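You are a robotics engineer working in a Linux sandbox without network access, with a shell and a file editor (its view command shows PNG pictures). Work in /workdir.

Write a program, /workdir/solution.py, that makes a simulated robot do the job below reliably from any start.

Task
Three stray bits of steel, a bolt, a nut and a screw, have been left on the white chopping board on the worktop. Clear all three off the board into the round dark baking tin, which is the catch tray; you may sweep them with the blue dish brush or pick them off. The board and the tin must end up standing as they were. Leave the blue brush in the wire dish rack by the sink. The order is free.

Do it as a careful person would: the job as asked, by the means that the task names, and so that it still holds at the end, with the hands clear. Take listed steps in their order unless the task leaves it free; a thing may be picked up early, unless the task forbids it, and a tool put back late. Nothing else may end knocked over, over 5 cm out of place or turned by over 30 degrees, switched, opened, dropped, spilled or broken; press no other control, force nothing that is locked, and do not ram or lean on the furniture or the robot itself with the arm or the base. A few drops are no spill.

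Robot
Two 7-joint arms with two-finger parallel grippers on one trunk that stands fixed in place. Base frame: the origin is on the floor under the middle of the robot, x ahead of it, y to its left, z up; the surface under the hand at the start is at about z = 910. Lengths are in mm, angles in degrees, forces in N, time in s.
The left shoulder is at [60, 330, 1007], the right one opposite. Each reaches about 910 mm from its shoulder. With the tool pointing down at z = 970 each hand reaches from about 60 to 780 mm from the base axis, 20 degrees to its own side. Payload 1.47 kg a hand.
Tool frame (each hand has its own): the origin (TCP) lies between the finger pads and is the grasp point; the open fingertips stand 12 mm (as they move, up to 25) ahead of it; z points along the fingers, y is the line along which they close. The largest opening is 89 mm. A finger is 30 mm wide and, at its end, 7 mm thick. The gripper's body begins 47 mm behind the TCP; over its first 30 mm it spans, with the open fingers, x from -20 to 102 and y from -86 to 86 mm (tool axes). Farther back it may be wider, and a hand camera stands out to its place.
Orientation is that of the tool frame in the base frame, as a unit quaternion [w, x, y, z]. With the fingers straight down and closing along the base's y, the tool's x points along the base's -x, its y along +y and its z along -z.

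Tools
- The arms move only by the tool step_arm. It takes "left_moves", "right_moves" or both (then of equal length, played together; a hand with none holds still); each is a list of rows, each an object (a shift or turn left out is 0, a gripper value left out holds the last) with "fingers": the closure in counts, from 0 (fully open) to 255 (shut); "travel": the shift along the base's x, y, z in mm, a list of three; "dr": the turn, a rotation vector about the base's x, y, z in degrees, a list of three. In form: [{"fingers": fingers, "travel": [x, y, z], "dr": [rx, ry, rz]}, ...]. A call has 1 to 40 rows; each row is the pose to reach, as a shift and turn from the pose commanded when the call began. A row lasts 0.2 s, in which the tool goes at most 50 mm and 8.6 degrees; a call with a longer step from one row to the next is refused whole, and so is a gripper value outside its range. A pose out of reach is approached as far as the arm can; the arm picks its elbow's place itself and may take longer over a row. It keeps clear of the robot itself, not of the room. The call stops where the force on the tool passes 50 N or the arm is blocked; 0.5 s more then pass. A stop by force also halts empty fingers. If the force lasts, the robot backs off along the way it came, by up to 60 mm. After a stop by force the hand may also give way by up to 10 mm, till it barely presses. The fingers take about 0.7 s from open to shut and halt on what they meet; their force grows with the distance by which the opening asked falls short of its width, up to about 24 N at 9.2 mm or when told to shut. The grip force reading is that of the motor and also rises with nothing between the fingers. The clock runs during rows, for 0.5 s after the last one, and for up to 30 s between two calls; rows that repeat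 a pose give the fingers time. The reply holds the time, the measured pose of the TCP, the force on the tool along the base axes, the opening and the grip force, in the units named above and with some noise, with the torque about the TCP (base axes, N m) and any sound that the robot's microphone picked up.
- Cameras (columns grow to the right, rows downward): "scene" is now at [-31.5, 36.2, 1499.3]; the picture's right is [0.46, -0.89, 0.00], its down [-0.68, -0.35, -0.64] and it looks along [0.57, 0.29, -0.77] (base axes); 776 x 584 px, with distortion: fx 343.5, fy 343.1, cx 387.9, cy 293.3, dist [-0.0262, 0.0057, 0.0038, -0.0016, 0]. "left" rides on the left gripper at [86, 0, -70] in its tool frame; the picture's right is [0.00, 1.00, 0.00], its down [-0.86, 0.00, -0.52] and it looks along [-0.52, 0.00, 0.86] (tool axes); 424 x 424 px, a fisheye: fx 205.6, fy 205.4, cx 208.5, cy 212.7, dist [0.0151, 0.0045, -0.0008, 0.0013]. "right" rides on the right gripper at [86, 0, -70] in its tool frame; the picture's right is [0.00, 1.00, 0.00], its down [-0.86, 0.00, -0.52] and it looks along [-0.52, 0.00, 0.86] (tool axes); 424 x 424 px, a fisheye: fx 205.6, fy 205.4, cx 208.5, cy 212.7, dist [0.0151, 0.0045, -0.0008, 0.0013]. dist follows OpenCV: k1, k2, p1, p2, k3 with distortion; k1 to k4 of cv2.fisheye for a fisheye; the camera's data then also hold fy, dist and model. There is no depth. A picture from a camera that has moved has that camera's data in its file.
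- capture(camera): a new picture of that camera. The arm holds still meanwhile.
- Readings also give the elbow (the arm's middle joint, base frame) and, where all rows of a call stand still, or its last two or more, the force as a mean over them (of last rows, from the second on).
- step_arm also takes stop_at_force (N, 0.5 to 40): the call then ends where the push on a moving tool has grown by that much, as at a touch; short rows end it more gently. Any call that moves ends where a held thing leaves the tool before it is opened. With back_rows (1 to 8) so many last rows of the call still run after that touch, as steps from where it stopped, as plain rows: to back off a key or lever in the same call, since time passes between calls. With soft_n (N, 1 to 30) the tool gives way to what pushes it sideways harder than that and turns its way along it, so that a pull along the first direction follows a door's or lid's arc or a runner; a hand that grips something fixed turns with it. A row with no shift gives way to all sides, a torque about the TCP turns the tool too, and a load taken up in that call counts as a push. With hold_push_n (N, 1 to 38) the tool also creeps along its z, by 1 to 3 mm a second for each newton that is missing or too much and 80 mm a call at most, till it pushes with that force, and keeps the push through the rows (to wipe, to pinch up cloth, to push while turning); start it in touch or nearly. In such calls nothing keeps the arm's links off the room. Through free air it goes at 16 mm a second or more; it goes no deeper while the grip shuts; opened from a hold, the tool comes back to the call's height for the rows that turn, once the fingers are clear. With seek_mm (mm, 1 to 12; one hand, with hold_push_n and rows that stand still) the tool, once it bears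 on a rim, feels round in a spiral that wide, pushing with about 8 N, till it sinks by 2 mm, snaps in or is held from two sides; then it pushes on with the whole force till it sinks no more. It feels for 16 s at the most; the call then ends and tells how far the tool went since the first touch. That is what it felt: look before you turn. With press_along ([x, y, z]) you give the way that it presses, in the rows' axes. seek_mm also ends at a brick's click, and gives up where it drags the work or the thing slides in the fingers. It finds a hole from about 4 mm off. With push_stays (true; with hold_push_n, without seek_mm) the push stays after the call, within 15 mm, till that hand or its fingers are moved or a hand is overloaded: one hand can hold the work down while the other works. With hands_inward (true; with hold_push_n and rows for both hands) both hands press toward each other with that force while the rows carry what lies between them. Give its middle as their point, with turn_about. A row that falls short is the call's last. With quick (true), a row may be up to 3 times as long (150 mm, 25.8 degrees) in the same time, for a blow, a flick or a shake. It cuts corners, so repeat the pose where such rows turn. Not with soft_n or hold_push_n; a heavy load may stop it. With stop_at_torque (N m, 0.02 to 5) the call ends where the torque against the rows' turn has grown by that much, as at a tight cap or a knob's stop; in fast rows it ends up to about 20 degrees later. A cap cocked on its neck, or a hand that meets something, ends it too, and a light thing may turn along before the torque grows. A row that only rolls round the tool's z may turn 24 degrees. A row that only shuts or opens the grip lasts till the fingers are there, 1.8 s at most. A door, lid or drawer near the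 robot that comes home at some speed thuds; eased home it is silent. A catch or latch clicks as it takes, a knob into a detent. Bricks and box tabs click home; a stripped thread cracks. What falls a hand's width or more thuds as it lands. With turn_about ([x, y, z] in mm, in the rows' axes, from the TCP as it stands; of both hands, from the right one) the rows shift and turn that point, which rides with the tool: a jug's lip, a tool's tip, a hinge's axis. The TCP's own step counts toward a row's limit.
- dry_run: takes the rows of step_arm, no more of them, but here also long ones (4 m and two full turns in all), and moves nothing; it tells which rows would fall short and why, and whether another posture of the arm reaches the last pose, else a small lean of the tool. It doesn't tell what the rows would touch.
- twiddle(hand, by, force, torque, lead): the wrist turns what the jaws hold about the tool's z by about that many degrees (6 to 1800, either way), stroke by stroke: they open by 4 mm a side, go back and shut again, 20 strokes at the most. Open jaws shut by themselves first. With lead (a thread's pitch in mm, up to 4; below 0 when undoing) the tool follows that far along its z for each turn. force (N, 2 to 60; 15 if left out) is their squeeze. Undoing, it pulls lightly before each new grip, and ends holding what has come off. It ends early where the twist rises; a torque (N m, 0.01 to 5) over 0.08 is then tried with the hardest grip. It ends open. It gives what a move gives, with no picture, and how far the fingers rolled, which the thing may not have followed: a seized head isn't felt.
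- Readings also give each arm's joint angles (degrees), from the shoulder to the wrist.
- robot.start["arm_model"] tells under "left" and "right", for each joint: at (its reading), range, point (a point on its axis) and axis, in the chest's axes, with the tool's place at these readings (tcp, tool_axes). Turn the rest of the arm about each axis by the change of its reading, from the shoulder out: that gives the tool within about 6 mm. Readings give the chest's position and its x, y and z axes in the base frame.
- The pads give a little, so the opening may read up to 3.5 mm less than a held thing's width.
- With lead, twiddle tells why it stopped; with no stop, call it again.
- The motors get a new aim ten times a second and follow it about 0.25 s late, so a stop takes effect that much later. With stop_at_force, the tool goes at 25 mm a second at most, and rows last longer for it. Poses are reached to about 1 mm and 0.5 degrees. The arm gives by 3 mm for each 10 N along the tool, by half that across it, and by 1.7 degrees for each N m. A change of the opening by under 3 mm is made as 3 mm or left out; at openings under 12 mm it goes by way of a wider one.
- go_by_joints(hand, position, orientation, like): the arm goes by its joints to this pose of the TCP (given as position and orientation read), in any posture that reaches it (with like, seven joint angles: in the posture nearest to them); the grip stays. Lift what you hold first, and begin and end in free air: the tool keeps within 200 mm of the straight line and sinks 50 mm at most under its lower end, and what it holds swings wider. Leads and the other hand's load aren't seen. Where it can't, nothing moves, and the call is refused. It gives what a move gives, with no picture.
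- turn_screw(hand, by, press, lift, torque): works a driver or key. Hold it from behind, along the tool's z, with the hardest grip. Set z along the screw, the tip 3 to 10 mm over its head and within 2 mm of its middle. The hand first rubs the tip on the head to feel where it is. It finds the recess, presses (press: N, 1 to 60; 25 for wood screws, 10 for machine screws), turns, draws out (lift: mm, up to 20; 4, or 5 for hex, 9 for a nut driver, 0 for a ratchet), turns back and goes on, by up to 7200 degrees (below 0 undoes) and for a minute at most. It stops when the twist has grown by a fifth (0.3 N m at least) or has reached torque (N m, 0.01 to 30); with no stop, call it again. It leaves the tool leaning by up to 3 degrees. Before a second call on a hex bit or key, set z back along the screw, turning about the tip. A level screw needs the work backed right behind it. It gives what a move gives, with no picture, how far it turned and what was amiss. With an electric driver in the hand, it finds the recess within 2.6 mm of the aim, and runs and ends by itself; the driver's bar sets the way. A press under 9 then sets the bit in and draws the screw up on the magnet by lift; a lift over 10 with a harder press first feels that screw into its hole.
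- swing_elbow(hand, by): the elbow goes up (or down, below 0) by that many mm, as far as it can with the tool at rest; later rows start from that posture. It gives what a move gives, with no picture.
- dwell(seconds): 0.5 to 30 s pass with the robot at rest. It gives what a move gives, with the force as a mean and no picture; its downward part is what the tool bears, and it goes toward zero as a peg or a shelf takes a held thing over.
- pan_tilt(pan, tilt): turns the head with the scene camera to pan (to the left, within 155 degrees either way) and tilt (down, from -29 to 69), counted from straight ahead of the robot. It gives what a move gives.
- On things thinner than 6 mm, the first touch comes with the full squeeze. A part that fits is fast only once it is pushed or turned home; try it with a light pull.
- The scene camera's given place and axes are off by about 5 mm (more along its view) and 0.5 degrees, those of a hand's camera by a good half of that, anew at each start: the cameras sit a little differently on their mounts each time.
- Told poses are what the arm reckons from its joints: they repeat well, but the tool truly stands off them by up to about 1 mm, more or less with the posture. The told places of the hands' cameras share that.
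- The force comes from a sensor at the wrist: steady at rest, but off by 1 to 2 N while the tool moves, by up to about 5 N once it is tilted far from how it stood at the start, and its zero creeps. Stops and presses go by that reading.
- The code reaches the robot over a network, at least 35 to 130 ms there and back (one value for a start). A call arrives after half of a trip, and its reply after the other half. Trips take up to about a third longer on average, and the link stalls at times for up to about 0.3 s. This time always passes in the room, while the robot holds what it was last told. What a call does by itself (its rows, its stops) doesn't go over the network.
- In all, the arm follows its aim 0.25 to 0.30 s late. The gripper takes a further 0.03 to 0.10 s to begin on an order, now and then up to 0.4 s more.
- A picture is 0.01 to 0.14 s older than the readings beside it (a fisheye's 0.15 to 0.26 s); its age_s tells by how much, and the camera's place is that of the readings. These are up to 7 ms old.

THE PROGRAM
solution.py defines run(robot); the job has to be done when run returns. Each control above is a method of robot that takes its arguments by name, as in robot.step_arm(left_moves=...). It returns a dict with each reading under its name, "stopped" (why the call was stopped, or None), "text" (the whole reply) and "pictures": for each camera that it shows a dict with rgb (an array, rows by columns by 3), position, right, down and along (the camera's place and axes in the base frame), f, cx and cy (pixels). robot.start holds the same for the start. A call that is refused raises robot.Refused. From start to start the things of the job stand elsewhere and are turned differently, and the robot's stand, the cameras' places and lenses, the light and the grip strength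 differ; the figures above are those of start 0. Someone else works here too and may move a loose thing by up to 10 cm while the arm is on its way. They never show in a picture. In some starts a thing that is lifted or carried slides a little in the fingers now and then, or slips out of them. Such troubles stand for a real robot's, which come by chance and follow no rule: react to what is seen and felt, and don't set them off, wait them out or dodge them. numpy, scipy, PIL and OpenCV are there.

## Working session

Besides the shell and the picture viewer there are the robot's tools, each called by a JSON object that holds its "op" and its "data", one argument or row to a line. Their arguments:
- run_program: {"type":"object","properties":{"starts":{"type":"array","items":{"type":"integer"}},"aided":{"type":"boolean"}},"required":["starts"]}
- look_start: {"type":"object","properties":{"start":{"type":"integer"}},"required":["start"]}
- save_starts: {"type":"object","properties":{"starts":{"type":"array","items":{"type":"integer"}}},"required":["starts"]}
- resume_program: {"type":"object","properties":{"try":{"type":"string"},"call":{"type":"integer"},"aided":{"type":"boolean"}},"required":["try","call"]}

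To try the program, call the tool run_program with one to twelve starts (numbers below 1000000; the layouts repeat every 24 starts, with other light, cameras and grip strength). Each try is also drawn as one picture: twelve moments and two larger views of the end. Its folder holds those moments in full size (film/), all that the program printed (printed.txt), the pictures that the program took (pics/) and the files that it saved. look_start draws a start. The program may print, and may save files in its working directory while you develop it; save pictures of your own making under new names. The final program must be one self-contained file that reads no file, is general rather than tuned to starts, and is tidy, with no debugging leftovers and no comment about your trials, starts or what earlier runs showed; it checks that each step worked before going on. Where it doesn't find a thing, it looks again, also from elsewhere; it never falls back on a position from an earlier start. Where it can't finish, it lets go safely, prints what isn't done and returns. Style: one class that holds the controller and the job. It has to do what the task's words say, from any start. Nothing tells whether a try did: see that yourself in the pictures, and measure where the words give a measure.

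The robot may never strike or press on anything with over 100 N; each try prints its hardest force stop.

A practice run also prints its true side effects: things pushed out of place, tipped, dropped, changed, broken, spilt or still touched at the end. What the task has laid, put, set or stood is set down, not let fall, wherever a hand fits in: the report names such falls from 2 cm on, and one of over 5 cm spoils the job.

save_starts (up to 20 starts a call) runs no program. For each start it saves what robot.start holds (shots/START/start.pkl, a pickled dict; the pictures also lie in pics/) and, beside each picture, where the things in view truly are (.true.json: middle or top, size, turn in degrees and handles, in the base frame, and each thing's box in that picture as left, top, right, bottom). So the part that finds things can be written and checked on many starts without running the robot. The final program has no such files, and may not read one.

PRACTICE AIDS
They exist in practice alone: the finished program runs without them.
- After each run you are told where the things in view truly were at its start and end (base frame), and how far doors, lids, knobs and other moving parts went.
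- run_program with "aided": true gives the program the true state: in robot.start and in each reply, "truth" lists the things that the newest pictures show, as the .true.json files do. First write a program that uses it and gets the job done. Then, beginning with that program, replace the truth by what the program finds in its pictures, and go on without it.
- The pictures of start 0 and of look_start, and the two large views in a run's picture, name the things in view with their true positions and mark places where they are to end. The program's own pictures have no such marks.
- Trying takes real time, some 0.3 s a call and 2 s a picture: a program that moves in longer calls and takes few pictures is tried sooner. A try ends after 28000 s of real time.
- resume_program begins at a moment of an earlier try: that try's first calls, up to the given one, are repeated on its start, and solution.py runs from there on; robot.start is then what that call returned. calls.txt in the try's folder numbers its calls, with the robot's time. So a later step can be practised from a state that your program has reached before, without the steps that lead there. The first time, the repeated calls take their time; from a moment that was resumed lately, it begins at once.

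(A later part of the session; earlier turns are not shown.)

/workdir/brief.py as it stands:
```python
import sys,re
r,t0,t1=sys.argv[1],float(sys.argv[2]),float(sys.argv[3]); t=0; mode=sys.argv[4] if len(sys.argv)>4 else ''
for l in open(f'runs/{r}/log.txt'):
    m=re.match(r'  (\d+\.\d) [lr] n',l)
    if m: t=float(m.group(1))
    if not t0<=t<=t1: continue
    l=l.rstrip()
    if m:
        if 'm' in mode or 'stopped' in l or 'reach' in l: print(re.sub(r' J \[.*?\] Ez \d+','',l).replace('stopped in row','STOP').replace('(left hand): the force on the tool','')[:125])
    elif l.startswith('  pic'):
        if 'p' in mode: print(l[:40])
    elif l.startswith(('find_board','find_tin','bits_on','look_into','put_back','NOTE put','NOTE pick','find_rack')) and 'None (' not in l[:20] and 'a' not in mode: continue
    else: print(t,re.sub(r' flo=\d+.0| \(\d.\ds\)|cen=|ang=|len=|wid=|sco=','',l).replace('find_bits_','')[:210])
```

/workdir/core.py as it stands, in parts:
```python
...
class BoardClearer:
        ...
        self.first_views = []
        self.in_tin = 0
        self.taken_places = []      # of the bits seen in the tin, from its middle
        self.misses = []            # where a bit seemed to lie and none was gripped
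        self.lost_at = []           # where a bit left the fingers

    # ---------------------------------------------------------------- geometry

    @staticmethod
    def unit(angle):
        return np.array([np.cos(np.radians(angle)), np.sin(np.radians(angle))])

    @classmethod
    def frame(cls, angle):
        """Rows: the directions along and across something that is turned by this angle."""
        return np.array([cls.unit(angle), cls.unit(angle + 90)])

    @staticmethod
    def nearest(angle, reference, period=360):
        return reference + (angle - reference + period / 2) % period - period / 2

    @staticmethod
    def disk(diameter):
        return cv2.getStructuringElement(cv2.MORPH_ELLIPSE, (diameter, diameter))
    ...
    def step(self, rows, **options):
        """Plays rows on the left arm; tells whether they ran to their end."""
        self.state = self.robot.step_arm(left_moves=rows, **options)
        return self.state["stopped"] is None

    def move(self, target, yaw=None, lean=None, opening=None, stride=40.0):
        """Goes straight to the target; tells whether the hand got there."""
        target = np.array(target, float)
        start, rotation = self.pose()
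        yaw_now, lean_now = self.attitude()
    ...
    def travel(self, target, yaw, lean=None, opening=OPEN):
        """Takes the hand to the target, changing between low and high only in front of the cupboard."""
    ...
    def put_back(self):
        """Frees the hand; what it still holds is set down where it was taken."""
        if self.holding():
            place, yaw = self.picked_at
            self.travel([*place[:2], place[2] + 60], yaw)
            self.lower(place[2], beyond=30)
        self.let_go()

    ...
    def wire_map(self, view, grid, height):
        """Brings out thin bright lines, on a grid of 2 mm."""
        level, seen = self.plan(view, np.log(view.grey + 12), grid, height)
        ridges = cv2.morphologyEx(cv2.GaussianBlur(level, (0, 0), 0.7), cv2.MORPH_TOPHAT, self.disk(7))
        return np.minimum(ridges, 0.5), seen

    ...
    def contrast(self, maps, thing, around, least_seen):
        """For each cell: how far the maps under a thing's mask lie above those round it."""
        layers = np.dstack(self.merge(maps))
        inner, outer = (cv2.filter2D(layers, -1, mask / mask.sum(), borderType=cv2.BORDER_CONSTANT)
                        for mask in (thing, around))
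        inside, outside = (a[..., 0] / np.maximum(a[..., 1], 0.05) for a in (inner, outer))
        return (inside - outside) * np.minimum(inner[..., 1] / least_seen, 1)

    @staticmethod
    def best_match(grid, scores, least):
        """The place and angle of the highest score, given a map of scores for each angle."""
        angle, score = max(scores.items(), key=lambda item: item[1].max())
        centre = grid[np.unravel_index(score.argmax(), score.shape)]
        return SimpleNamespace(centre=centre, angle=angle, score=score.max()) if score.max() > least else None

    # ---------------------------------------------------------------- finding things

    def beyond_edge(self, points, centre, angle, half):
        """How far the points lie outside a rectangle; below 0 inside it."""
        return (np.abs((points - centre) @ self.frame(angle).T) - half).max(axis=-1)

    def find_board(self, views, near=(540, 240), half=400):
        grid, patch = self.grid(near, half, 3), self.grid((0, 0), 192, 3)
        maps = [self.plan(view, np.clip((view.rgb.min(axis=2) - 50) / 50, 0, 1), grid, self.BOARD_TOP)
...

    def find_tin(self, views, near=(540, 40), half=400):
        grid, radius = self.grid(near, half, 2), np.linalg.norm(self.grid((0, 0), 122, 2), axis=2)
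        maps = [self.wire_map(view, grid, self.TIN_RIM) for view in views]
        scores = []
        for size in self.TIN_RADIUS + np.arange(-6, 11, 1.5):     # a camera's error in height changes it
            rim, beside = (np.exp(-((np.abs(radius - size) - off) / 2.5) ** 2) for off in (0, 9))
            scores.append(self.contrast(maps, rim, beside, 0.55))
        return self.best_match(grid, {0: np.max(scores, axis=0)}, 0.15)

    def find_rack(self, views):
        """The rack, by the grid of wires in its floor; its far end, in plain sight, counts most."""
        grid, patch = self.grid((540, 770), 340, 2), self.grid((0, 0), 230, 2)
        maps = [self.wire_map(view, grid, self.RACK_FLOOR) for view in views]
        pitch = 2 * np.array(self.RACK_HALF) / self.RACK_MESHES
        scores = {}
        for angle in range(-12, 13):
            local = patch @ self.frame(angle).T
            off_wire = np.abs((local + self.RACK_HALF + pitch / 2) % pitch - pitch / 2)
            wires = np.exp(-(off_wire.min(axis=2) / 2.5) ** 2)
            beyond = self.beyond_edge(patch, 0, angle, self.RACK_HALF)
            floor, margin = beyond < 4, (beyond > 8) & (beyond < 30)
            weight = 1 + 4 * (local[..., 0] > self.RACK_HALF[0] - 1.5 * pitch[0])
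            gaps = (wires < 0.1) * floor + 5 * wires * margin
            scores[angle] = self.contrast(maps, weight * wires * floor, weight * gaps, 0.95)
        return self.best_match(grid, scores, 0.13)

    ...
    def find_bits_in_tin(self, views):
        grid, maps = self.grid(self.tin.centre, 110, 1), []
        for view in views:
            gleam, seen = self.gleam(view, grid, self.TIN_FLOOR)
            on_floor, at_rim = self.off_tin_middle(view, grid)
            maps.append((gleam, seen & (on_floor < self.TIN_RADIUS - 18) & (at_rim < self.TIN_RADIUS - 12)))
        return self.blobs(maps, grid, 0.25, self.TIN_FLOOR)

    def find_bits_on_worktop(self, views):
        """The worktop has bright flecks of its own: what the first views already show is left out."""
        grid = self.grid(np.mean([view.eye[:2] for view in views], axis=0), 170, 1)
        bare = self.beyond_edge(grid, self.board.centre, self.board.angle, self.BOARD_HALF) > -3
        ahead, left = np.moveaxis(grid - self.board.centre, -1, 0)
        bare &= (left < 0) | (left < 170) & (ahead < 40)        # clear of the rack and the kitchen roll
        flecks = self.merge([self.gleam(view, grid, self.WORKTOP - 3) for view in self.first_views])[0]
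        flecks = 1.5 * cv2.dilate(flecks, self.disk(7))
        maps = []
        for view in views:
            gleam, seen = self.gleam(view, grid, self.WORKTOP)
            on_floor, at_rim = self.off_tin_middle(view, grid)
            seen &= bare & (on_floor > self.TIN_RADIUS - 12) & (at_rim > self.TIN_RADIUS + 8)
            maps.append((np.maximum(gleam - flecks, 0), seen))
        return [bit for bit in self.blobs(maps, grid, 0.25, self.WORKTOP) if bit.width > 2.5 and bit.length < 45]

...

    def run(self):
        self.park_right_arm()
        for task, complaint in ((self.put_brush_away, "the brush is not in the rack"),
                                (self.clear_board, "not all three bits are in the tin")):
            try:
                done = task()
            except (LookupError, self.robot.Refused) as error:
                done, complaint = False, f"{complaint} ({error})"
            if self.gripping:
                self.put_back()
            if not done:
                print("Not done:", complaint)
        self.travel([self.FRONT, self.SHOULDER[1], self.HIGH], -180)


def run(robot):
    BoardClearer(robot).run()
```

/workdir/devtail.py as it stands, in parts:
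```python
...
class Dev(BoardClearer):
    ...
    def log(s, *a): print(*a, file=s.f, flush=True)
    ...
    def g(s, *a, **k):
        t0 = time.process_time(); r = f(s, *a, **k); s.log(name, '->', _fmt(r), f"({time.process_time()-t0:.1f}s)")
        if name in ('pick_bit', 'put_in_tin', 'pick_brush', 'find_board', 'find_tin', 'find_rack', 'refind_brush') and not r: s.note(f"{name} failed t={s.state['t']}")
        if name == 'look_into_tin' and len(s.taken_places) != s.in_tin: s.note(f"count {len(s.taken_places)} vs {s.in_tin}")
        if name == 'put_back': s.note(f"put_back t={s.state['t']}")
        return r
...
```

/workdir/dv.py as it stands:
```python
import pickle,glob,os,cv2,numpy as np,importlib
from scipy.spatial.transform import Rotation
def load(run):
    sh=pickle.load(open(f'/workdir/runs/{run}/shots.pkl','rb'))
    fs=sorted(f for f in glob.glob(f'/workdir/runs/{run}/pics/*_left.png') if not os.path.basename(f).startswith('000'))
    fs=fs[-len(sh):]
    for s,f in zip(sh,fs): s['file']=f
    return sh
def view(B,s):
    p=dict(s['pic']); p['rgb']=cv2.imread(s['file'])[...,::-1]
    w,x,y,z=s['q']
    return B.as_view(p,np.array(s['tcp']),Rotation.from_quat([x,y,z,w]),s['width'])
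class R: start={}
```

{"op": "run_program", "data": {
  "starts": [81,82,84,85],
  "aided": true
}}

```text
start 81: the program ran to its end; ended at 255 s after 172 calls; force stops 0; side effects: none; picture: runs/017_start81/film.png
truly, at the start (base frame, mm): bolt middle [598.0, 320.0, 926.0], turned -90.0 degrees; sandwich tin middle [497.0, -20.0, 933.0], turned -177.0 degrees; steel nut middle [518.0, 320.0, 924.0], turned -90.0 degrees; steel screw middle [558.0, 250.0, 925.0], turned -90.0 degrees; dish brush middle [469.0, 499.0, 930.0], turned -17.0 degrees; dish rack top [540.0, 730.0, 941.0], turned 0.0 degrees; dishwasher start button middle [354.0, 95.0, 794.0], slid to -0.0 (shut 0.0, open 3.0); dishwasher programme button middle [354.0, 151.0, 794.0], slid to -0.0 (shut 0.0, open 3.0); chopping board middle [558.0, 290.0, 915.0], turned 0.0 degrees; front left burner cap middle [515.0, -270.0, 940.0], turned -90.0 degrees; front left pan support middle [515.0, -270.0, 938.0], turned -90.0 degrees; dishwasher power button middle [354.0, 406.0, 794.0], slid to -0.0 (shut 0.0, open 3.0); oven function knob middle [345.0, -230.0, 792.0], turned to 0.0 degrees (shut 0.0, open 180.0)
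truly, at the end (base frame, mm): bolt middle [490.0, 18.0, 919.0], turned -56.0 degrees; sandwich tin middle [490.0, -23.0, 933.0], turned -178.0 degrees; steel nut middle [451.0, -35.0, 917.0], turned -128.0 degrees; steel screw middle [501.0, -33.0, 918.0], turned 50.0 degrees; dish brush middle [469.0, 499.0, 930.0], turned -17.0 degrees; gas hob front left knob middle [410.0, -440.0, 929.0], turned to 0.0 degrees (shut 0.0, open 160.0); chopping board middle [555.0, 312.0, 915.0], turned 2.0 degrees; gas hob back left knob middle [410.0, -506.0, 929.0], turned to 0.0 degrees (shut 0.0, open 160.0); front left burner cap middle [515.0, -270.0, 940.0], turned -90.0 degrees; front left pan support middle [515.0, -270.0, 938.0], turned -90.0 degrees; gas hob back right knob middle [410.0, -572.0, 929.0], turned to 0.0 degrees (shut 0.0, open 160.0); oven temperature knob middle [345.0, -405.0, 792.0], turned to 0.0 degrees (shut 0.0, open 260.0); dishwasher power button middle [354.0, 406.0, 794.0], slid to -0.0 (shut 0.0, open 3.0); oven function knob middle [345.0, -230.0, 792.0], turned to 0.0 degrees (shut 0.0, open 180.0); dishwasher programme button middle [354.0, 151.0, 794.0], slid to -0.0 (shut 0.0, open 3.0); front right burner cap middle [570.0, -560.0, 940.0], turned -90.0 degrees
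truly, parts that move: dishwasher start button slides from 0 (shut) to 3 (open) mm: -0 at the start, -0 to -0 on the way, -0 at the end; dishwasher programme button slides from 0 (shut) to 3 (open) mm: -0 at the start, -0 to -0 on the way, -0 at the end; dishwasher power button slides from 0 (shut) to 3 (open) mm: -0 at the start, -0 to -0 on the way, -0 at the end; oven function knob turns from 0 (shut) to 180 (open) degrees: 0 at the start, 0 to 0 on the way, 0 at the end; gas hob front left knob turns from 0 (shut) to 160 (open) degrees: 0 at the start, 0 to 0 on the way, 0 at the end; gas hob back left knob turns from 0 (shut) to 160 (open) degrees: 0 at the start, 0 to 0 on the way, 0 at the end; gas hob back right knob turns from 0 (shut) to 160 (open) degrees: 0 at the start, 0 to 0 on the way, 0 at the end; oven temperature knob turns from 0 (shut) to 260 (open) degrees: 0 at the start, 0 to 0 on the way, 0 at the end
t=254.5 pics=41 minElbow=1238 in_tin=3 | PLACED tin [562.   46.5] | pick_bit failed t=68.0 | PLACED board [591.3 190. ] | PLACED board [619. 195.]

start 82: the program ran to its end; ended at 254 s after 170 calls; force stops 0; side effects: none; picture: runs/017_start82/film.png
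truly, at the start (base frame, mm): bolt middle [507.0, 270.0, 926.0], turned -90.0 degrees; sandwich tin middle [470.0, -10.0, 933.0], turned 43.0 degrees; steel nut middle [427.0, 270.0, 924.0], turned -90.0 degrees; steel screw middle [467.0, 200.0, 925.0], turned -90.0 degrees; dish brush middle [497.0, 441.0, 930.0], turned -27.0 degrees; dish rack top [540.0, 680.0, 941.0], turned 0.0 degrees; chopping board middle [467.0, 240.0, 915.0], turned 0.0 degrees; dishwasher start button middle [354.0, 45.0, 794.0], slid to -0.0 (shut 0.0, open 3.0); dishwasher programme button middle [354.0, 101.0, 794.0], slid to -0.0 (shut 0.0, open 3.0); front left burner cap middle [515.0, -320.0, 940.0], turned -90.0 degrees; dishwasher power button middle [354.0, 356.0, 794.0], slid to -0.0 (shut 0.0, open 3.0)
truly, at the end (base frame, mm): bolt middle [483.0, -19.0, 919.0], turned 50.0 degrees; sandwich tin middle [470.0, -10.0, 933.0], turned 43.0 degrees; steel nut middle [416.0, -21.0, 917.0], turned -165.0 degrees; steel screw middle [434.0, -46.0, 918.0], turned -39.0 degrees; dish brush middle [497.0, 441.0, 930.0], turned -27.0 degrees; chopping board middle [463.0, 265.0, 915.0], turned 2.0 degrees; gas hob front left knob middle [410.0, -490.0, 929.0], turned to 0.0 degrees (shut 0.0, open 160.0); front left burner cap middle [515.0, -320.0, 940.0], turned -90.0 degrees; front left pan support middle [515.0, -320.0, 938.0], turned -90.0 degrees; gas hob back left knob middle [410.0, -556.0, 929.0], turned to 0.0 degrees (shut 0.0, open 160.0); kitchen roll middle [717.0, 436.0, 1043.0], turned -90.0 degrees; dishwasher power button middle [354.0, 356.0, 794.0], slid to -0.0 (shut 0.0, open 3.0); oven function knob middle [345.0, -280.0, 792.0], turned to 0.0 degrees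 (shut 0.0, open 180.0); oven temperature knob middle [345.0, -455.0, 792.0], turned to 0.0 degrees (shut 0.0, open 260.0); kitchen roll holder middle [732.0, 425.0, 1084.0], turned -90.0 degrees; gas hob front right knob middle [410.0, -688.0, 929.0], turned to 0.0 degrees (shut 0.0, open 160.0)
truly, parts that move: dishwasher start button slides from 0 (shut) to 3 (open) mm: -0 at the start, -0 to -0 on the way, -0 at the end; dishwasher programme button slides from 0 (shut) to 3 (open) mm: -0 at the start, -0 to -0 on the way, -0 at the end; dishwasher power button slides from 0 (shut) to 3 (open) mm: -0 at the start, -0 to -0 on the way, -0 at the end; gas hob front left knob turns from 0 (shut) to 160 (open) degrees: 0 at the start, 0 to 0 on the way, 0 at the end; gas hob back left knob turns from 0 (shut) to 160 (open) degrees: 0 at the start, 0 to 0 on the way, 0 at the end; oven function knob turns from 0 (shut) to 180 (open) degrees: 0 at the start, 0 to 0 on the way, 0 at the end; gas hob back right knob turns from 0 (shut) to 160 (open) degrees: 0 at the start, 0 to 0 on the way, 0 at the end; oven temperature knob turns from 0 (shut) to 260 (open) degrees: 0 at the start, 0 to 0 on the way, 0 at the end
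t=254.2 pics=41 minElbow=1259 in_tin=3 | PLACED board [550.3 140. ] | STOP t=69.5 [429.9 271.1 995.3] stopped in row 3 (left hand): the held thing left the tool; the commanded pose is now the  | PLACED board [400.7 143. ] | STOP t=162.6 [477.   22.8 995.2] stopped in row 7 (left hand): the held thing left the tool; the commanded pose is now the  | PLACED board [545.6 150. ]

start 84: the program ran to its end; ended at 310 s after 224 calls; force stops 0; side effects: none; picture: runs/017_start84/film.png
truly, at the start (base frame, mm): bolt middle [550.0, 224.0, 926.0], turned -90.0 degrees; sandwich tin middle [617.0, -48.0, 933.0], turned -168.0 degrees; steel nut middle [470.0, 224.0, 924.0], turned -90.0 degrees; steel screw middle [510.0, 154.0, 925.0], turned -90.0 degrees; dish brush middle [543.0, 394.0, 930.0], turned -148.0 degrees; dish rack top [540.0, 680.0, 941.0], turned 0.0 degrees; chopping board middle [510.0, 194.0, 915.0], turned 0.0 degrees; dishwasher start button middle [354.0, 45.0, 794.0], slid to -0.0 (shut 0.0, open 3.0); dishwasher programme button middle [354.0, 101.0, 794.0], slid to -0.0 (shut 0.0, open 3.0); dishwasher power button middle [354.0, 356.0, 794.0], slid to -0.0 (shut 0.0, open 3.0)
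truly, at the end (base frame, mm): bolt middle [611.0, -8.0, 919.0], turned -35.0 degrees; sandwich tin middle [625.0, -52.0, 933.0], turned -168.0 degrees; steel nut middle [587.0, -68.0, 917.0], turned -103.0 degrees; steel screw middle [630.0, -61.0, 918.0], turned -125.0 degrees; dish brush middle [544.0, 398.0, 930.0], turned -150.0 degrees; chopping board middle [508.0, 219.0, 915.0], turned -4.0 degrees; gas hob front left knob middle [410.0, -490.0, 929.0], turned to 0.0 degrees (shut 0.0, open 160.0); front left burner cap middle [515.0, -320.0, 940.0], turned -90.0 degrees; front left pan support middle [515.0, -320.0, 938.0], turned -90.0 degrees; gas hob back left knob middle [410.0, -556.0, 929.0], turned to 0.0 degrees (shut 0.0, open 160.0); dishwasher power button middle [354.0, 356.0, 794.0], slid to -0.0 (shut 0.0, open 3.0); oven function knob middle [345.0, -280.0, 792.0], turned to 0.0 degrees (shut 0.0, open 180.0); kitchen roll middle [760.0, 390.0, 1043.0], turned -90.0 degrees; oven temperature knob middle [345.0, -455.0, 792.0], turned to 0.0 degrees (shut 0.0, open 260.0); kitchen roll holder middle [775.0, 379.0, 1084.0], turned -90.0 degrees; dishwasher programme button middle [354.0, 101.0, 794.0], slid to -0.0 (shut 0.0, open 3.0)
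truly, parts that move: dishwasher start button slides from 0 (shut) to 3 (open) mm: -0 at the start, -0 to -0 on the way, -0 at the end; dishwasher programme button slides from 0 (shut) to 3 (open) mm: -0 at the start, -0 to -0 on the way, -0 at the end; dishwasher power button slides from 0 (shut) to 3 (open) mm: -0 at the start, -0 to -0 on the way, -0 at the end; gas hob front left knob turns from 0 (shut) to 160 (open) degrees: 0 at the start, 0 to 0 on the way, 0 at the end; gas hob back left knob turns from 0 (shut) to 160 (open) degrees: 0 at the start, 0 to 0 on the way, 0 at the end; oven function knob turns from 0 (shut) to 180 (open) degrees: 0 at the start, 0 to 0 on the way, 0 at the end; gas hob back right knob turns from 0 (shut) to 160 (open) degrees: 0 at the start, 0 to 0 on the way, 0 at the end; oven temperature knob turns from 0 (shut) to 260 (open) degrees: 0 at the start, 0 to 0 on the way, 0 at the end
t=309.7 pics=66 minElbow=1182 in_tin=3 | PLACED board [525.2  94. ] | PLACED tin [532.1 -10. ] | pick_bit failed t=134.6 | pick_bit failed t=180.0 | pick_bit failed t=207.9 | pick_bit failed t=222.4 | PLACED board [460.9  99. ]

start 85: the program ran to its end; ended at 256 s after 178 calls; force stops 0; side effects: none; picture: runs/017_start85/film.png
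truly, at the start (base frame, mm): bolt middle [500.0, 223.0, 926.0], turned -90.0 degrees; sandwich tin middle [538.0, -43.0, 933.0], turned -104.0 degrees; steel nut middle [420.0, 223.0, 924.0], turned -90.0 degrees; steel screw middle [460.0, 153.0, 925.0], turned -90.0 degrees; dish brush middle [401.0, 452.0, 930.0], turned 7.0 degrees; dish rack top [490.0, 680.0, 941.0], turned 0.0 degrees; chopping board middle [460.0, 193.0, 915.0], turned 0.0 degrees; dishwasher start button middle [304.0, 45.0, 794.0], slid to -0.0 (shut 0.0, open 3.0); dishwasher programme button middle [304.0, 101.0, 794.0], slid to -0.0 (shut 0.0, open 3.0); front left burner cap middle [465.0, -320.0, 940.0], turned -90.0 degrees; front left pan support middle [465.0, -320.0, 938.0], turned -90.0 degrees
truly, at the end (base frame, mm): bolt middle [579.0, -68.0, 919.0], turned -127.0 degrees; sandwich tin middle [561.0, -56.0, 933.0], turned -104.0 degrees; steel nut middle [566.0, -18.0, 917.0], turned -167.0 degrees; steel screw middle [524.0, -66.0, 918.0], turned -128.0 degrees; dish brush middle [401.0, 452.0, 930.0], turned 7.0 degrees; chopping board middle [462.0, 197.0, 915.0], turned -1.0 degrees; gas hob front left knob middle [360.0, -490.0, 929.0], turned to 0.0 degrees (shut 0.0, open 160.0); front left burner cap middle [465.0, -320.0, 940.0], turned -90.0 degrees; front left pan support middle [465.0, -320.0, 938.0], turned -90.0 degrees; gas hob back left knob middle [360.0, -556.0, 929.0], turned to 0.0 degrees (shut 0.0, open 160.0); kitchen roll middle [710.0, 389.0, 1043.0], turned -90.0 degrees; gas hob back right knob middle [360.0, -622.0, 929.0], turned to 0.0 degrees (shut 0.0, open 160.0); oven function knob middle [295.0, -280.0, 792.0], turned to 0.0 degrees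 (shut 0.0, open 180.0); kitchen roll holder middle [725.0, 378.0, 1084.0], turned -90.0 degrees; oven temperature knob middle [295.0, -455.0, 792.0], turned to 0.0 degrees (shut 0.0, open 260.0); dishwasher power button middle [304.0, 356.0, 794.0], slid to -0.0 (shut 0.0, open 3.0)
truly, parts that move: dishwasher start button slides from 0 (shut) to 3 (open) mm: -0 at the start, -0 to -0 on the way, -0 at the end; dishwasher programme button slides from 0 (shut) to 3 (open) mm: -0 at the start, -0 to -0 on the way, -0 at the end; gas hob front left knob turns from 0 (shut) to 160 (open) degrees: 0 at the start, 0 to 0 on the way, 0 at the end; gas hob back left knob turns from 0 (shut) to 160 (open) degrees: 0 at the start, 0 to 0 on the way, 0 at the end; oven function knob turns from 0 (shut) to 180 (open) degrees: 0 at the start, 0 to 0 on the way, 0 at the end; oven temperature knob turns from 0 (shut) to 260 (open) degrees: 0 at the start, 0 to 0 on the way, 0 at the end; dishwasher power button slides from 0 (shut) to 3 (open) mm: -0 at the start, -0 to -0 on the way, -0 at the end; gas hob back right knob turns from 0 (shut) to 160 (open) degrees: 0 at the start, 0 to 0 on the way, 0 at the end
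t=255.6 pics=48 minElbow=1197 in_tin=3 | PLACED board [376.3  93. ] | PLACED tin [472.7  23.2] | PLACED tin [456.  -4.] | pick_bit failed t=198.0 | pick_bit failed t=210.6
```

```bash
cd /workdir && for s in 81 82 84 85; do echo == $s; python3 brief.py 017_start$s 0 400 | grep -E "PLACED|MOVED (chop|sand)|pick_bit ->|put_in_tin ->" | sed 's/   MOVED //; s/chopping //; s/sandwich //; s/, 9[0-9.]*\]/]/g; s/\.0//g' | tr '\n' ';' | cut -c1-900; echo; done
```

```text
== 81
31.6 pick_bit -> True;50.9 NOTE PLACED tin [562.   46.5];52.5 tin [497, -20] [492, -23] -178 0;68 pick_bit -> False;82.2 pick_bit -> True;91.8 put_in_tin -> True;109.7 pick_bit -> True;128.5 NOTE PLACED board [591.3 190. ];130.3 board [558, 290] [557, 295] 0 0;154.3 pick_bit -> True;164.7 put_in_tin -> True;189.4 pick_bit -> True;209.5 NOTE PLACED board [619. 195.];212.1 board [557, 295] [555, 312] 2 0;234.8 pick_bit -> True;243.5 put_in_tin -> True;

== 82
33 pick_bit -> True;52.3 NOTE PLACED board [550.3 140. ];54 board [467, 240] [465, 243] 1 0;69.5 pick_bit -> True;71.3 put_in_tin -> False;89.2 pick_bit -> True;98.5 put_in_tin -> True;116.7 pick_bit -> True;136.2 NOTE PLACED board [400.7 143. ];160.2 pick_bit -> True;164.5 put_in_tin -> False;165.9 board [465, 243] [466, 250] 0 0;188.2 pick_bit -> True;208.9 NOTE PLACED board [545.6 150. ];210.8 board [466, 250] [463, 265] 2 0;231.5 pick_bit -> True;241.7 put_in_tin -> True;

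== 84
36 pick_bit -> True;54.8 NOTE PLACED board [525.2  94. ];56.4 board [510, 194] [509, 199] 0 0;71.3 pick_bit -> True;82.2 put_in_tin -> True;98.4 pick_bit -> True;119.5 NOTE PLACED tin [532.1 -10. ];122.3 tin [617, -48] [623, -51] -168 0;134.6 pick_bit -> False;155.7 pick_bit -> True;165.2 put_in_tin -> True;180 pick_bit -> False;207.9 pick_bit -> False;222.4 pick_bit -> False;249.7 pick_bit -> True;268.2 NOTE PLACED board [460.9  99. ];269.9 board [509, 199] [508, 219] -4 0;289.4 pick_bit -> True;298.9 put_in_tin -> True;

== 85
32.1 pick_bit -> True;52.4 NOTE PLACED board [376.3  93. ];54.1 board [460, 193] [462, 197] -1 0;72 pick_bit -> True;80.9 put_in_tin -> True;98.1 pick_bit -> True;114.1 NOTE PLACED tin [472.7  23.2];136.3 pick_bit -> True;145.1 put_in_tin -> True;168.3 pick_bit -> True;183.7 NOTE PLACED tin [456.  -4.];186.3 tin [540, -44] [559, -55] -104 0;198 pick_bit -> False;210.6 pick_bit -> False;235.5 pick_bit -> True;244.3 put_in_tin -> True;
```

```bash
cd /workdir && python3 brief.py 017_start85 170 232 m | cut -c1-125
```

```text
  171.4 l n5 [439.1, 3.7, 980.2] F [0.1, -0.1, 1.5] w 29.9 24.4 STOP 3  changed by as much as was asked; the commanded pose n
171.4 lower -> 980.2
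  172.4 l n1 [438.3, 4.6, 979.8] F [0.3, 0.1, 0.2] w 42.8 0.1
  173.2 l n1 [437.9, 4.8, 995.5] F [-0.4, 0.2, -0.1] w 42.8 0.1
  174.6 l n4 [416.1, 14.6, 994.5] F [-0.4, -0.1, -0.1] w 0.0 20.7
  177.3 l n5 [416.7, 14.4, 941.7] F [-0.2, 0.3, 0.4] w 0.0 19.9
  179.5 l n10 [416.3, 14.7, 934.6] F [-0.4, 0.5, 0.7] w 0.0 20.3 STOP 8  changed by as much as was asked; the commanded pose 
179.5 lower -> 934.6
  181.9 l n9 [444.4, 1.4, 935.8] F [-0.8, 0.1, 0.1] w 0.0 20.1
  182.7 l n1 [439.3, 4.2, 938.9] F [-0.2, 0.1, 0.0] w 0.0 20.0
  183.7 l n2 [439.2, 4.1, 995.0] F [-0.4, 0.6, 0.0] w 0.0 20.1
183.7 NOTE PLACED tin [456.  -4.]
  186.3 l n10 [489.9, -3.3, 1005.7] F [-0.2, 0.5, 0.2] w 88.8 0.0
186.3    MOVED bolt [376.0, 91.0, 915.0] [467.0, -1.0, 915.0] -118.0 0
186.3    MOVED sandwich tin [540.0, -44.0, 933.0] [559.0, -55.0, 933.0] -104.0 0
186.3    MOVED steel nut [546.0, -7.0, 917.0] [565.0, -17.0, 917.0] -167.0 0
186.3    MOVED steel screw [504.0, -56.0, 918.0] [523.0, -66.0, 918.0] -128.0 0
186.3 in_tin -> [{[568.7 -15.9] 71.0 15.8 16.1 202.1}, {[525.5 -66.4] 142.0 31.6 5.9 141.4}]
  188.4 l n6 [448.9, 198.0, 1004.0] F [-0.8, 0.1, 0.2] w 88.8 0.0
  189.9 l n4 [343.5, 197.8, 1005.0] F [-0.6, -0.1, 0.3] w 88.8 0.0
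189.9 on_board -> []
  193.8 l n6 [373.0, -15.2, 1005.4] F [-0.4, 0.2, 0.0] w 88.8 0.1
  196.1 l n4 [384.2, 68.4, 1005.1] F [-0.2, 0.0, 0.2] w 88.8 0.0
196.1 on_worktop -> [{[468.7  -0.1] 150.8 28.8 11.2 171.2}, {[ 351.6 -171.4] -177.4 28.3 6.8 123.4}, {[ 369.  -128.8] -178.8 
  198.0 l n4 [458.4, 5.2, 994.9] F [-0.1, 0.5, 0.8] w 88.8 0.1
198.0 on_worktop -> [{[ 429.3 -171.1] -179.1 14.0 5.1 31.1}, {[570.7  84.4] -160.2 10.4 6.2 14.0}]
198.0 pick_bit -> False
  199.8 l n5 [448.5, 198.6, 1005.1] F [-0.2, -0.2, 0.2] w 88.8 0.1
  201.3 l n4 [344.9, 197.5, 1004.3] F [-0.4, 0.2, 0.3] w 88.8 0.1
201.3 on_board -> []
  205.2 l n6 [372.4, -14.7, 1006.4] F [0.3, -0.2, 0.2] w 88.8 0.2
  207.4 l n4 [383.7, 68.3, 1003.6] F [-0.2, 0.1, 0.4] w 88.8 0.0
207.4 on_worktop -> [{[469.   -0.4] 150.3 28.5 10.9 170.2}, {[ 351.4 -172.7] -177.2 29.3 6.3 131.2}, {[ 369.2 -129.6] -179.6 
  210.6 l n7 [351.9, -171.8, 996.1] F [-0.1, 0.3, 0.2] w 88.8 0.1
210.6 on_worktop -> [{[ 371.4 -127.1] -177.9 27.3 12.3 60.8}, {[ 418.4 -163.3] 178.8 23.0 4.3 35.6}, {[468.5 -73.4] 99.1 14.9
210.6 pick_bit -> False
  214.3 l n10 [448.9, 197.3, 1004.9] F [0.1, 0.0, 0.4] w 88.8 0.0
  215.8 l n4 [343.2, 197.8, 1003.9] F [-0.3, 0.1, 0.2] w 88.8 0.1
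215.8 on_board -> []
  219.1 l n6 [372.3, -16.4, 1005.7] F [-0.5, 0.2, 0.4] w 88.8 0.0
  220.6 l n4 [384.4, 70.5, 1004.9] F [-0.2, -0.3, 0.2] w 88.8 0.1
220.6 on_worktop -> [{[468.9  -0.2] 150.9 29.1 11.1 169.6}, {[ 350.3 -172.9] -160.2 30.2 13.3 139.2}, {[ 369.1 -128.8] -178.5
  223.4 l n4 [456.0, 7.4, 995.8] F [-0.4, -0.2, 0.2] w 88.8 0.0
223.4 on_worktop -> [{[ 427.  -170.1] -178.8 15.0 4.2 27.3}, {[614.   98.1] -146.5 7.9 5.2 19.2}, {[448.4  68.7] 58.2 11.7 4.
  225.3 l n4 [455.6, 7.1, 994.6] F [-0.2, 0.3, -0.1] w 34.5 0.0
  228.0 l n5 [455.6, 7.0, 941.3] F [0.1, 0.2, -0.2] w 34.5 0.0
  229.8 l n10 [455.2, 7.0, 934.8] F [-0.4, 0.0, 0.3] w 34.5 0.0 STOP 6  changed by as much as was asked; the commanded pose n
229.8 lower -> 934.8
  231.4 l n5 [466.0, 1.9, 937.6] F [-0.8, 0.2, -0.3] w 34.5 0.0
```

```bash
cd /workdir && python3 - <<'E'
import glob,re
for r in sorted(glob.glob('runs/0*')):
    try: L=open(r+'/log.txt').read().split('\n')
    except: continue
    t=0; gripped=False; pos=None
    for l in L:
        m=re.match(r'  (\d+\.\d) l n\d+ (\[.*?\])',l)
        if m: t=float(m.group(1)); pos=m.group(2)
        if l.startswith('grip ->'): gripped=True; last=t
        m=re.match(r'   MOVED (.*?) \[(.*?)\] \[(.*?)\] (.*)',l)
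        if m:
            a,b=[[float(x) for x in g.split(',')] for g in (m.group(2),m.group(3))]
            d=((a[0]-b[0])**2+(a[1]-b[1])**2)**.5
            if 25<d<110 and (not gripped or t-last>14) and a[2]>920 and abs(a[2]-b[2])<14 and r[5:8] not in('010','011','012','013','014','015','017'): print(r[5:],t,pos,m.group(1),a,b,m.group(4),round(d))
E
```

```text
007_start29 22.1 [476.4, 271.3, 995.3] bolt [478.0, 270.0, 926.0] [449.0, 281.0, 926.0] -90.0 0 31
007_start32 71.5 [366.0, 320.8, 995.2] steel nut [365.0, 320.0, 924.0] [307.0, 360.0, 924.0] -89.0 0 70
008_start2 45.4 [465.8, 243.4, 1004.8] steel screw [487.0, 200.0, 925.0] [570.0, 210.0, 925.0] -90.0 0 84
008_start31 23.6 [597.0, 259.5, 995.7] bolt [600.0, 260.0, 926.0] [564.0, 214.0, 926.0] -88.0 0 58
009_start37 78.6 [457.8, 154.1, 995.8] steel screw [460.0, 153.0, 925.0] [412.0, 121.0, 925.0] -90.0 0 58
016_start48 20.7 [374.6, 446.5, 1001.9] dish brush [375.0, 447.0, 930.0] [419.0, 398.0, 930.0] 27.0 4 66
016_start75 20.6 [648.4, 442.1, 1002.4] dish brush [656.0, 442.0, 930.0] [582.0, 384.0, 930.0] -2.0 4 94
```

```bash
cd /workdir && python3 - <<'E'
s=open('core.py').read()
old=s[s.index('    @staticmethod\n    def best_match'):s.index('    # ---------------------------------------------------------------- finding things')]
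new='''    @staticmethod
    def best_match(grid, scores, least, key="angle"):
        """The place and key of the highest score, given a map of scores for each key."""
        value, score = max(scores.items(), key=lambda item: item[1].max())
        centre = grid[np.unravel_index(score.argmax(), score.shape)]
        return SimpleNamespace(centre=centre, **{key: value}) if score.max() > least else None

'''
s=s.replace(old,new)
old=s[s.index('    def find_tin(self'):s.index('    def find_rack(self')]
new='''    def find_tin(self, views, near=(540, 40), half=400):
        """The tin, by its bright rim; how wide that seems depends on the camera's error in height."""
        grid, radius = self.grid(near, half, 2), np.linalg.norm(self.grid((0, 0), 122, 2), axis=2)
        maps = [self.wire_map(view, grid, self.TIN_RIM) for view in views]
        scores = {}
        for size in self.TIN_RADIUS + np.arange(-6, 11, 1.5):
            rim, beside = (np.exp(-((np.abs(radius - size) - off) / 2.5) ** 2) for off in (0, 9))
            scores[size] = self.contrast(maps, rim, beside, 0.55)
        return self.best_match(grid, scores, 0.15, key="radius")

'''
s=s.replace(old,new)
s=s.replace("(at_rim < self.TIN_RADIUS - 12)))","(at_rim < self.tin.radius - 12)))").replace("(at_rim > self.TIN_RADIUS + 8)","(at_rim > self.tin.radius + 8)")
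s=s.replace("""        bare &= (left < 0) | (left < 170) & (ahead < 40)        # clear of the rack and the kitchen roll
""","""        bare &= (left < 0) | (left < 170) & (ahead < 40)                # clear of the rack and the kitchen roll
        bare &= grid[..., 1] > self.tin.centre[1] - self.TIN_RADIUS     # and of the hob
""")
open('core.py','w').write(s)
E
cat > evin.py <<'E'
import sys; sys.path.insert(0,'/workdir')
from dv import *; from core import BoardClearer
from multiprocessing import Pool
def one(run):
    B=BoardClearer(R); sh=load(run); out=[]
    for i,s in enumerate(sh):
        if 'look_into_tin' in s['tag']:
            T=s['truth']; c=np.array(T['sandwich tin']['centre'][:2]); v=view(B,s)
            B.tin=B.find_tin([v],c+(3,-3),240)
            if not B.tin: out.append((run,i,'notin',0,0)); continue
            bits=B.find_bits_in_tin([v])
            on=[np.array(T[n]['centre'][:2]) for n in ('bolt','steel nut','steel screw') if n in T and np.linalg.norm(np.array(T[n]['centre'][:2])-c)<85]
            for b in bits: out.append((run,i,'tp' if any(np.linalg.norm(b.centre-p)<14 for p in on) else 'fp',round(b.score),round(b.length)))
            for p in on:
                if not any(np.linalg.norm(b.centre-p)<14 for b in bits): out.append((run,i,'fn',0,round(np.linalg.norm(p-c))))
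    return out
if __name__=='__main__':
    runs=[os.path.basename(r) for p in sys.argv[1:] for r in glob.glob(f'runs/{p}_*')]
    A=[r for o in Pool(2).map(one,runs) for r in o]
    tp=sorted((a[3],a[4]) for a in A if a[2]=='tp'); print(len(tp),tp[:8],'longest',sorted(l for _,l in tp)[-4:])
    print(*[a for a in A if a[2]!='tp'],sep='\n')
E
python3 evin.py 008 009 011 012 016 017 | head -40
```

```text
252 [(81, 16), (88, 30), (93, 16), (97, 15), (100, 30), (100, 31), (102, 16), (103, 29)] longest [34, 35, 35, 35]
```

```bash
cd /workdir && python3 - <<'E'
s=open('core.py').read()
old=s[s.index('    def run(self):'):s.index('def run(robot):')]
new='''    def attempt(self, task):
        """Runs one part of the job; however that ends, the hand is free afterward."""
        try:
            return task()
        finally:
            if self.gripping:
                self.put_back()

    def run(self):
        for task, complaint in ((self.park_right_arm, "the right arm has not made room"),
                                (self.put_brush_away, "the brush is not in the rack"),
                                (self.clear_board, "not all three bits are in the tin"),
                                (self.park_left_arm, "the left hand is not drawn back")):
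            try:
                if not self.attempt(task):
                    print("Not done:", complaint)
            except (LookupError, self.robot.Refused) as error:
                print(f"Not done: {complaint} ({error})")


'''
s=s.replace(old,new)
s=s.replace('''        return self.state["stopped"] is None

    # ---------------------------------------------------------------- pictures''','''        return self.state["stopped"] is None

    def park_left_arm(self):
        return self.travel([self.FRONT, self.SHOULDER[1], self.HIGH], -180)

    # ---------------------------------------------------------------- pictures''')
open('core.py','w').write(s)
E
cp core.py core_v3.py; cat core.py devtail.py > solution.py; python3 -c "import ast;ast.parse(open('solution.py').read())"; awk 'length>116' core.py
```

```text
(no output)
```

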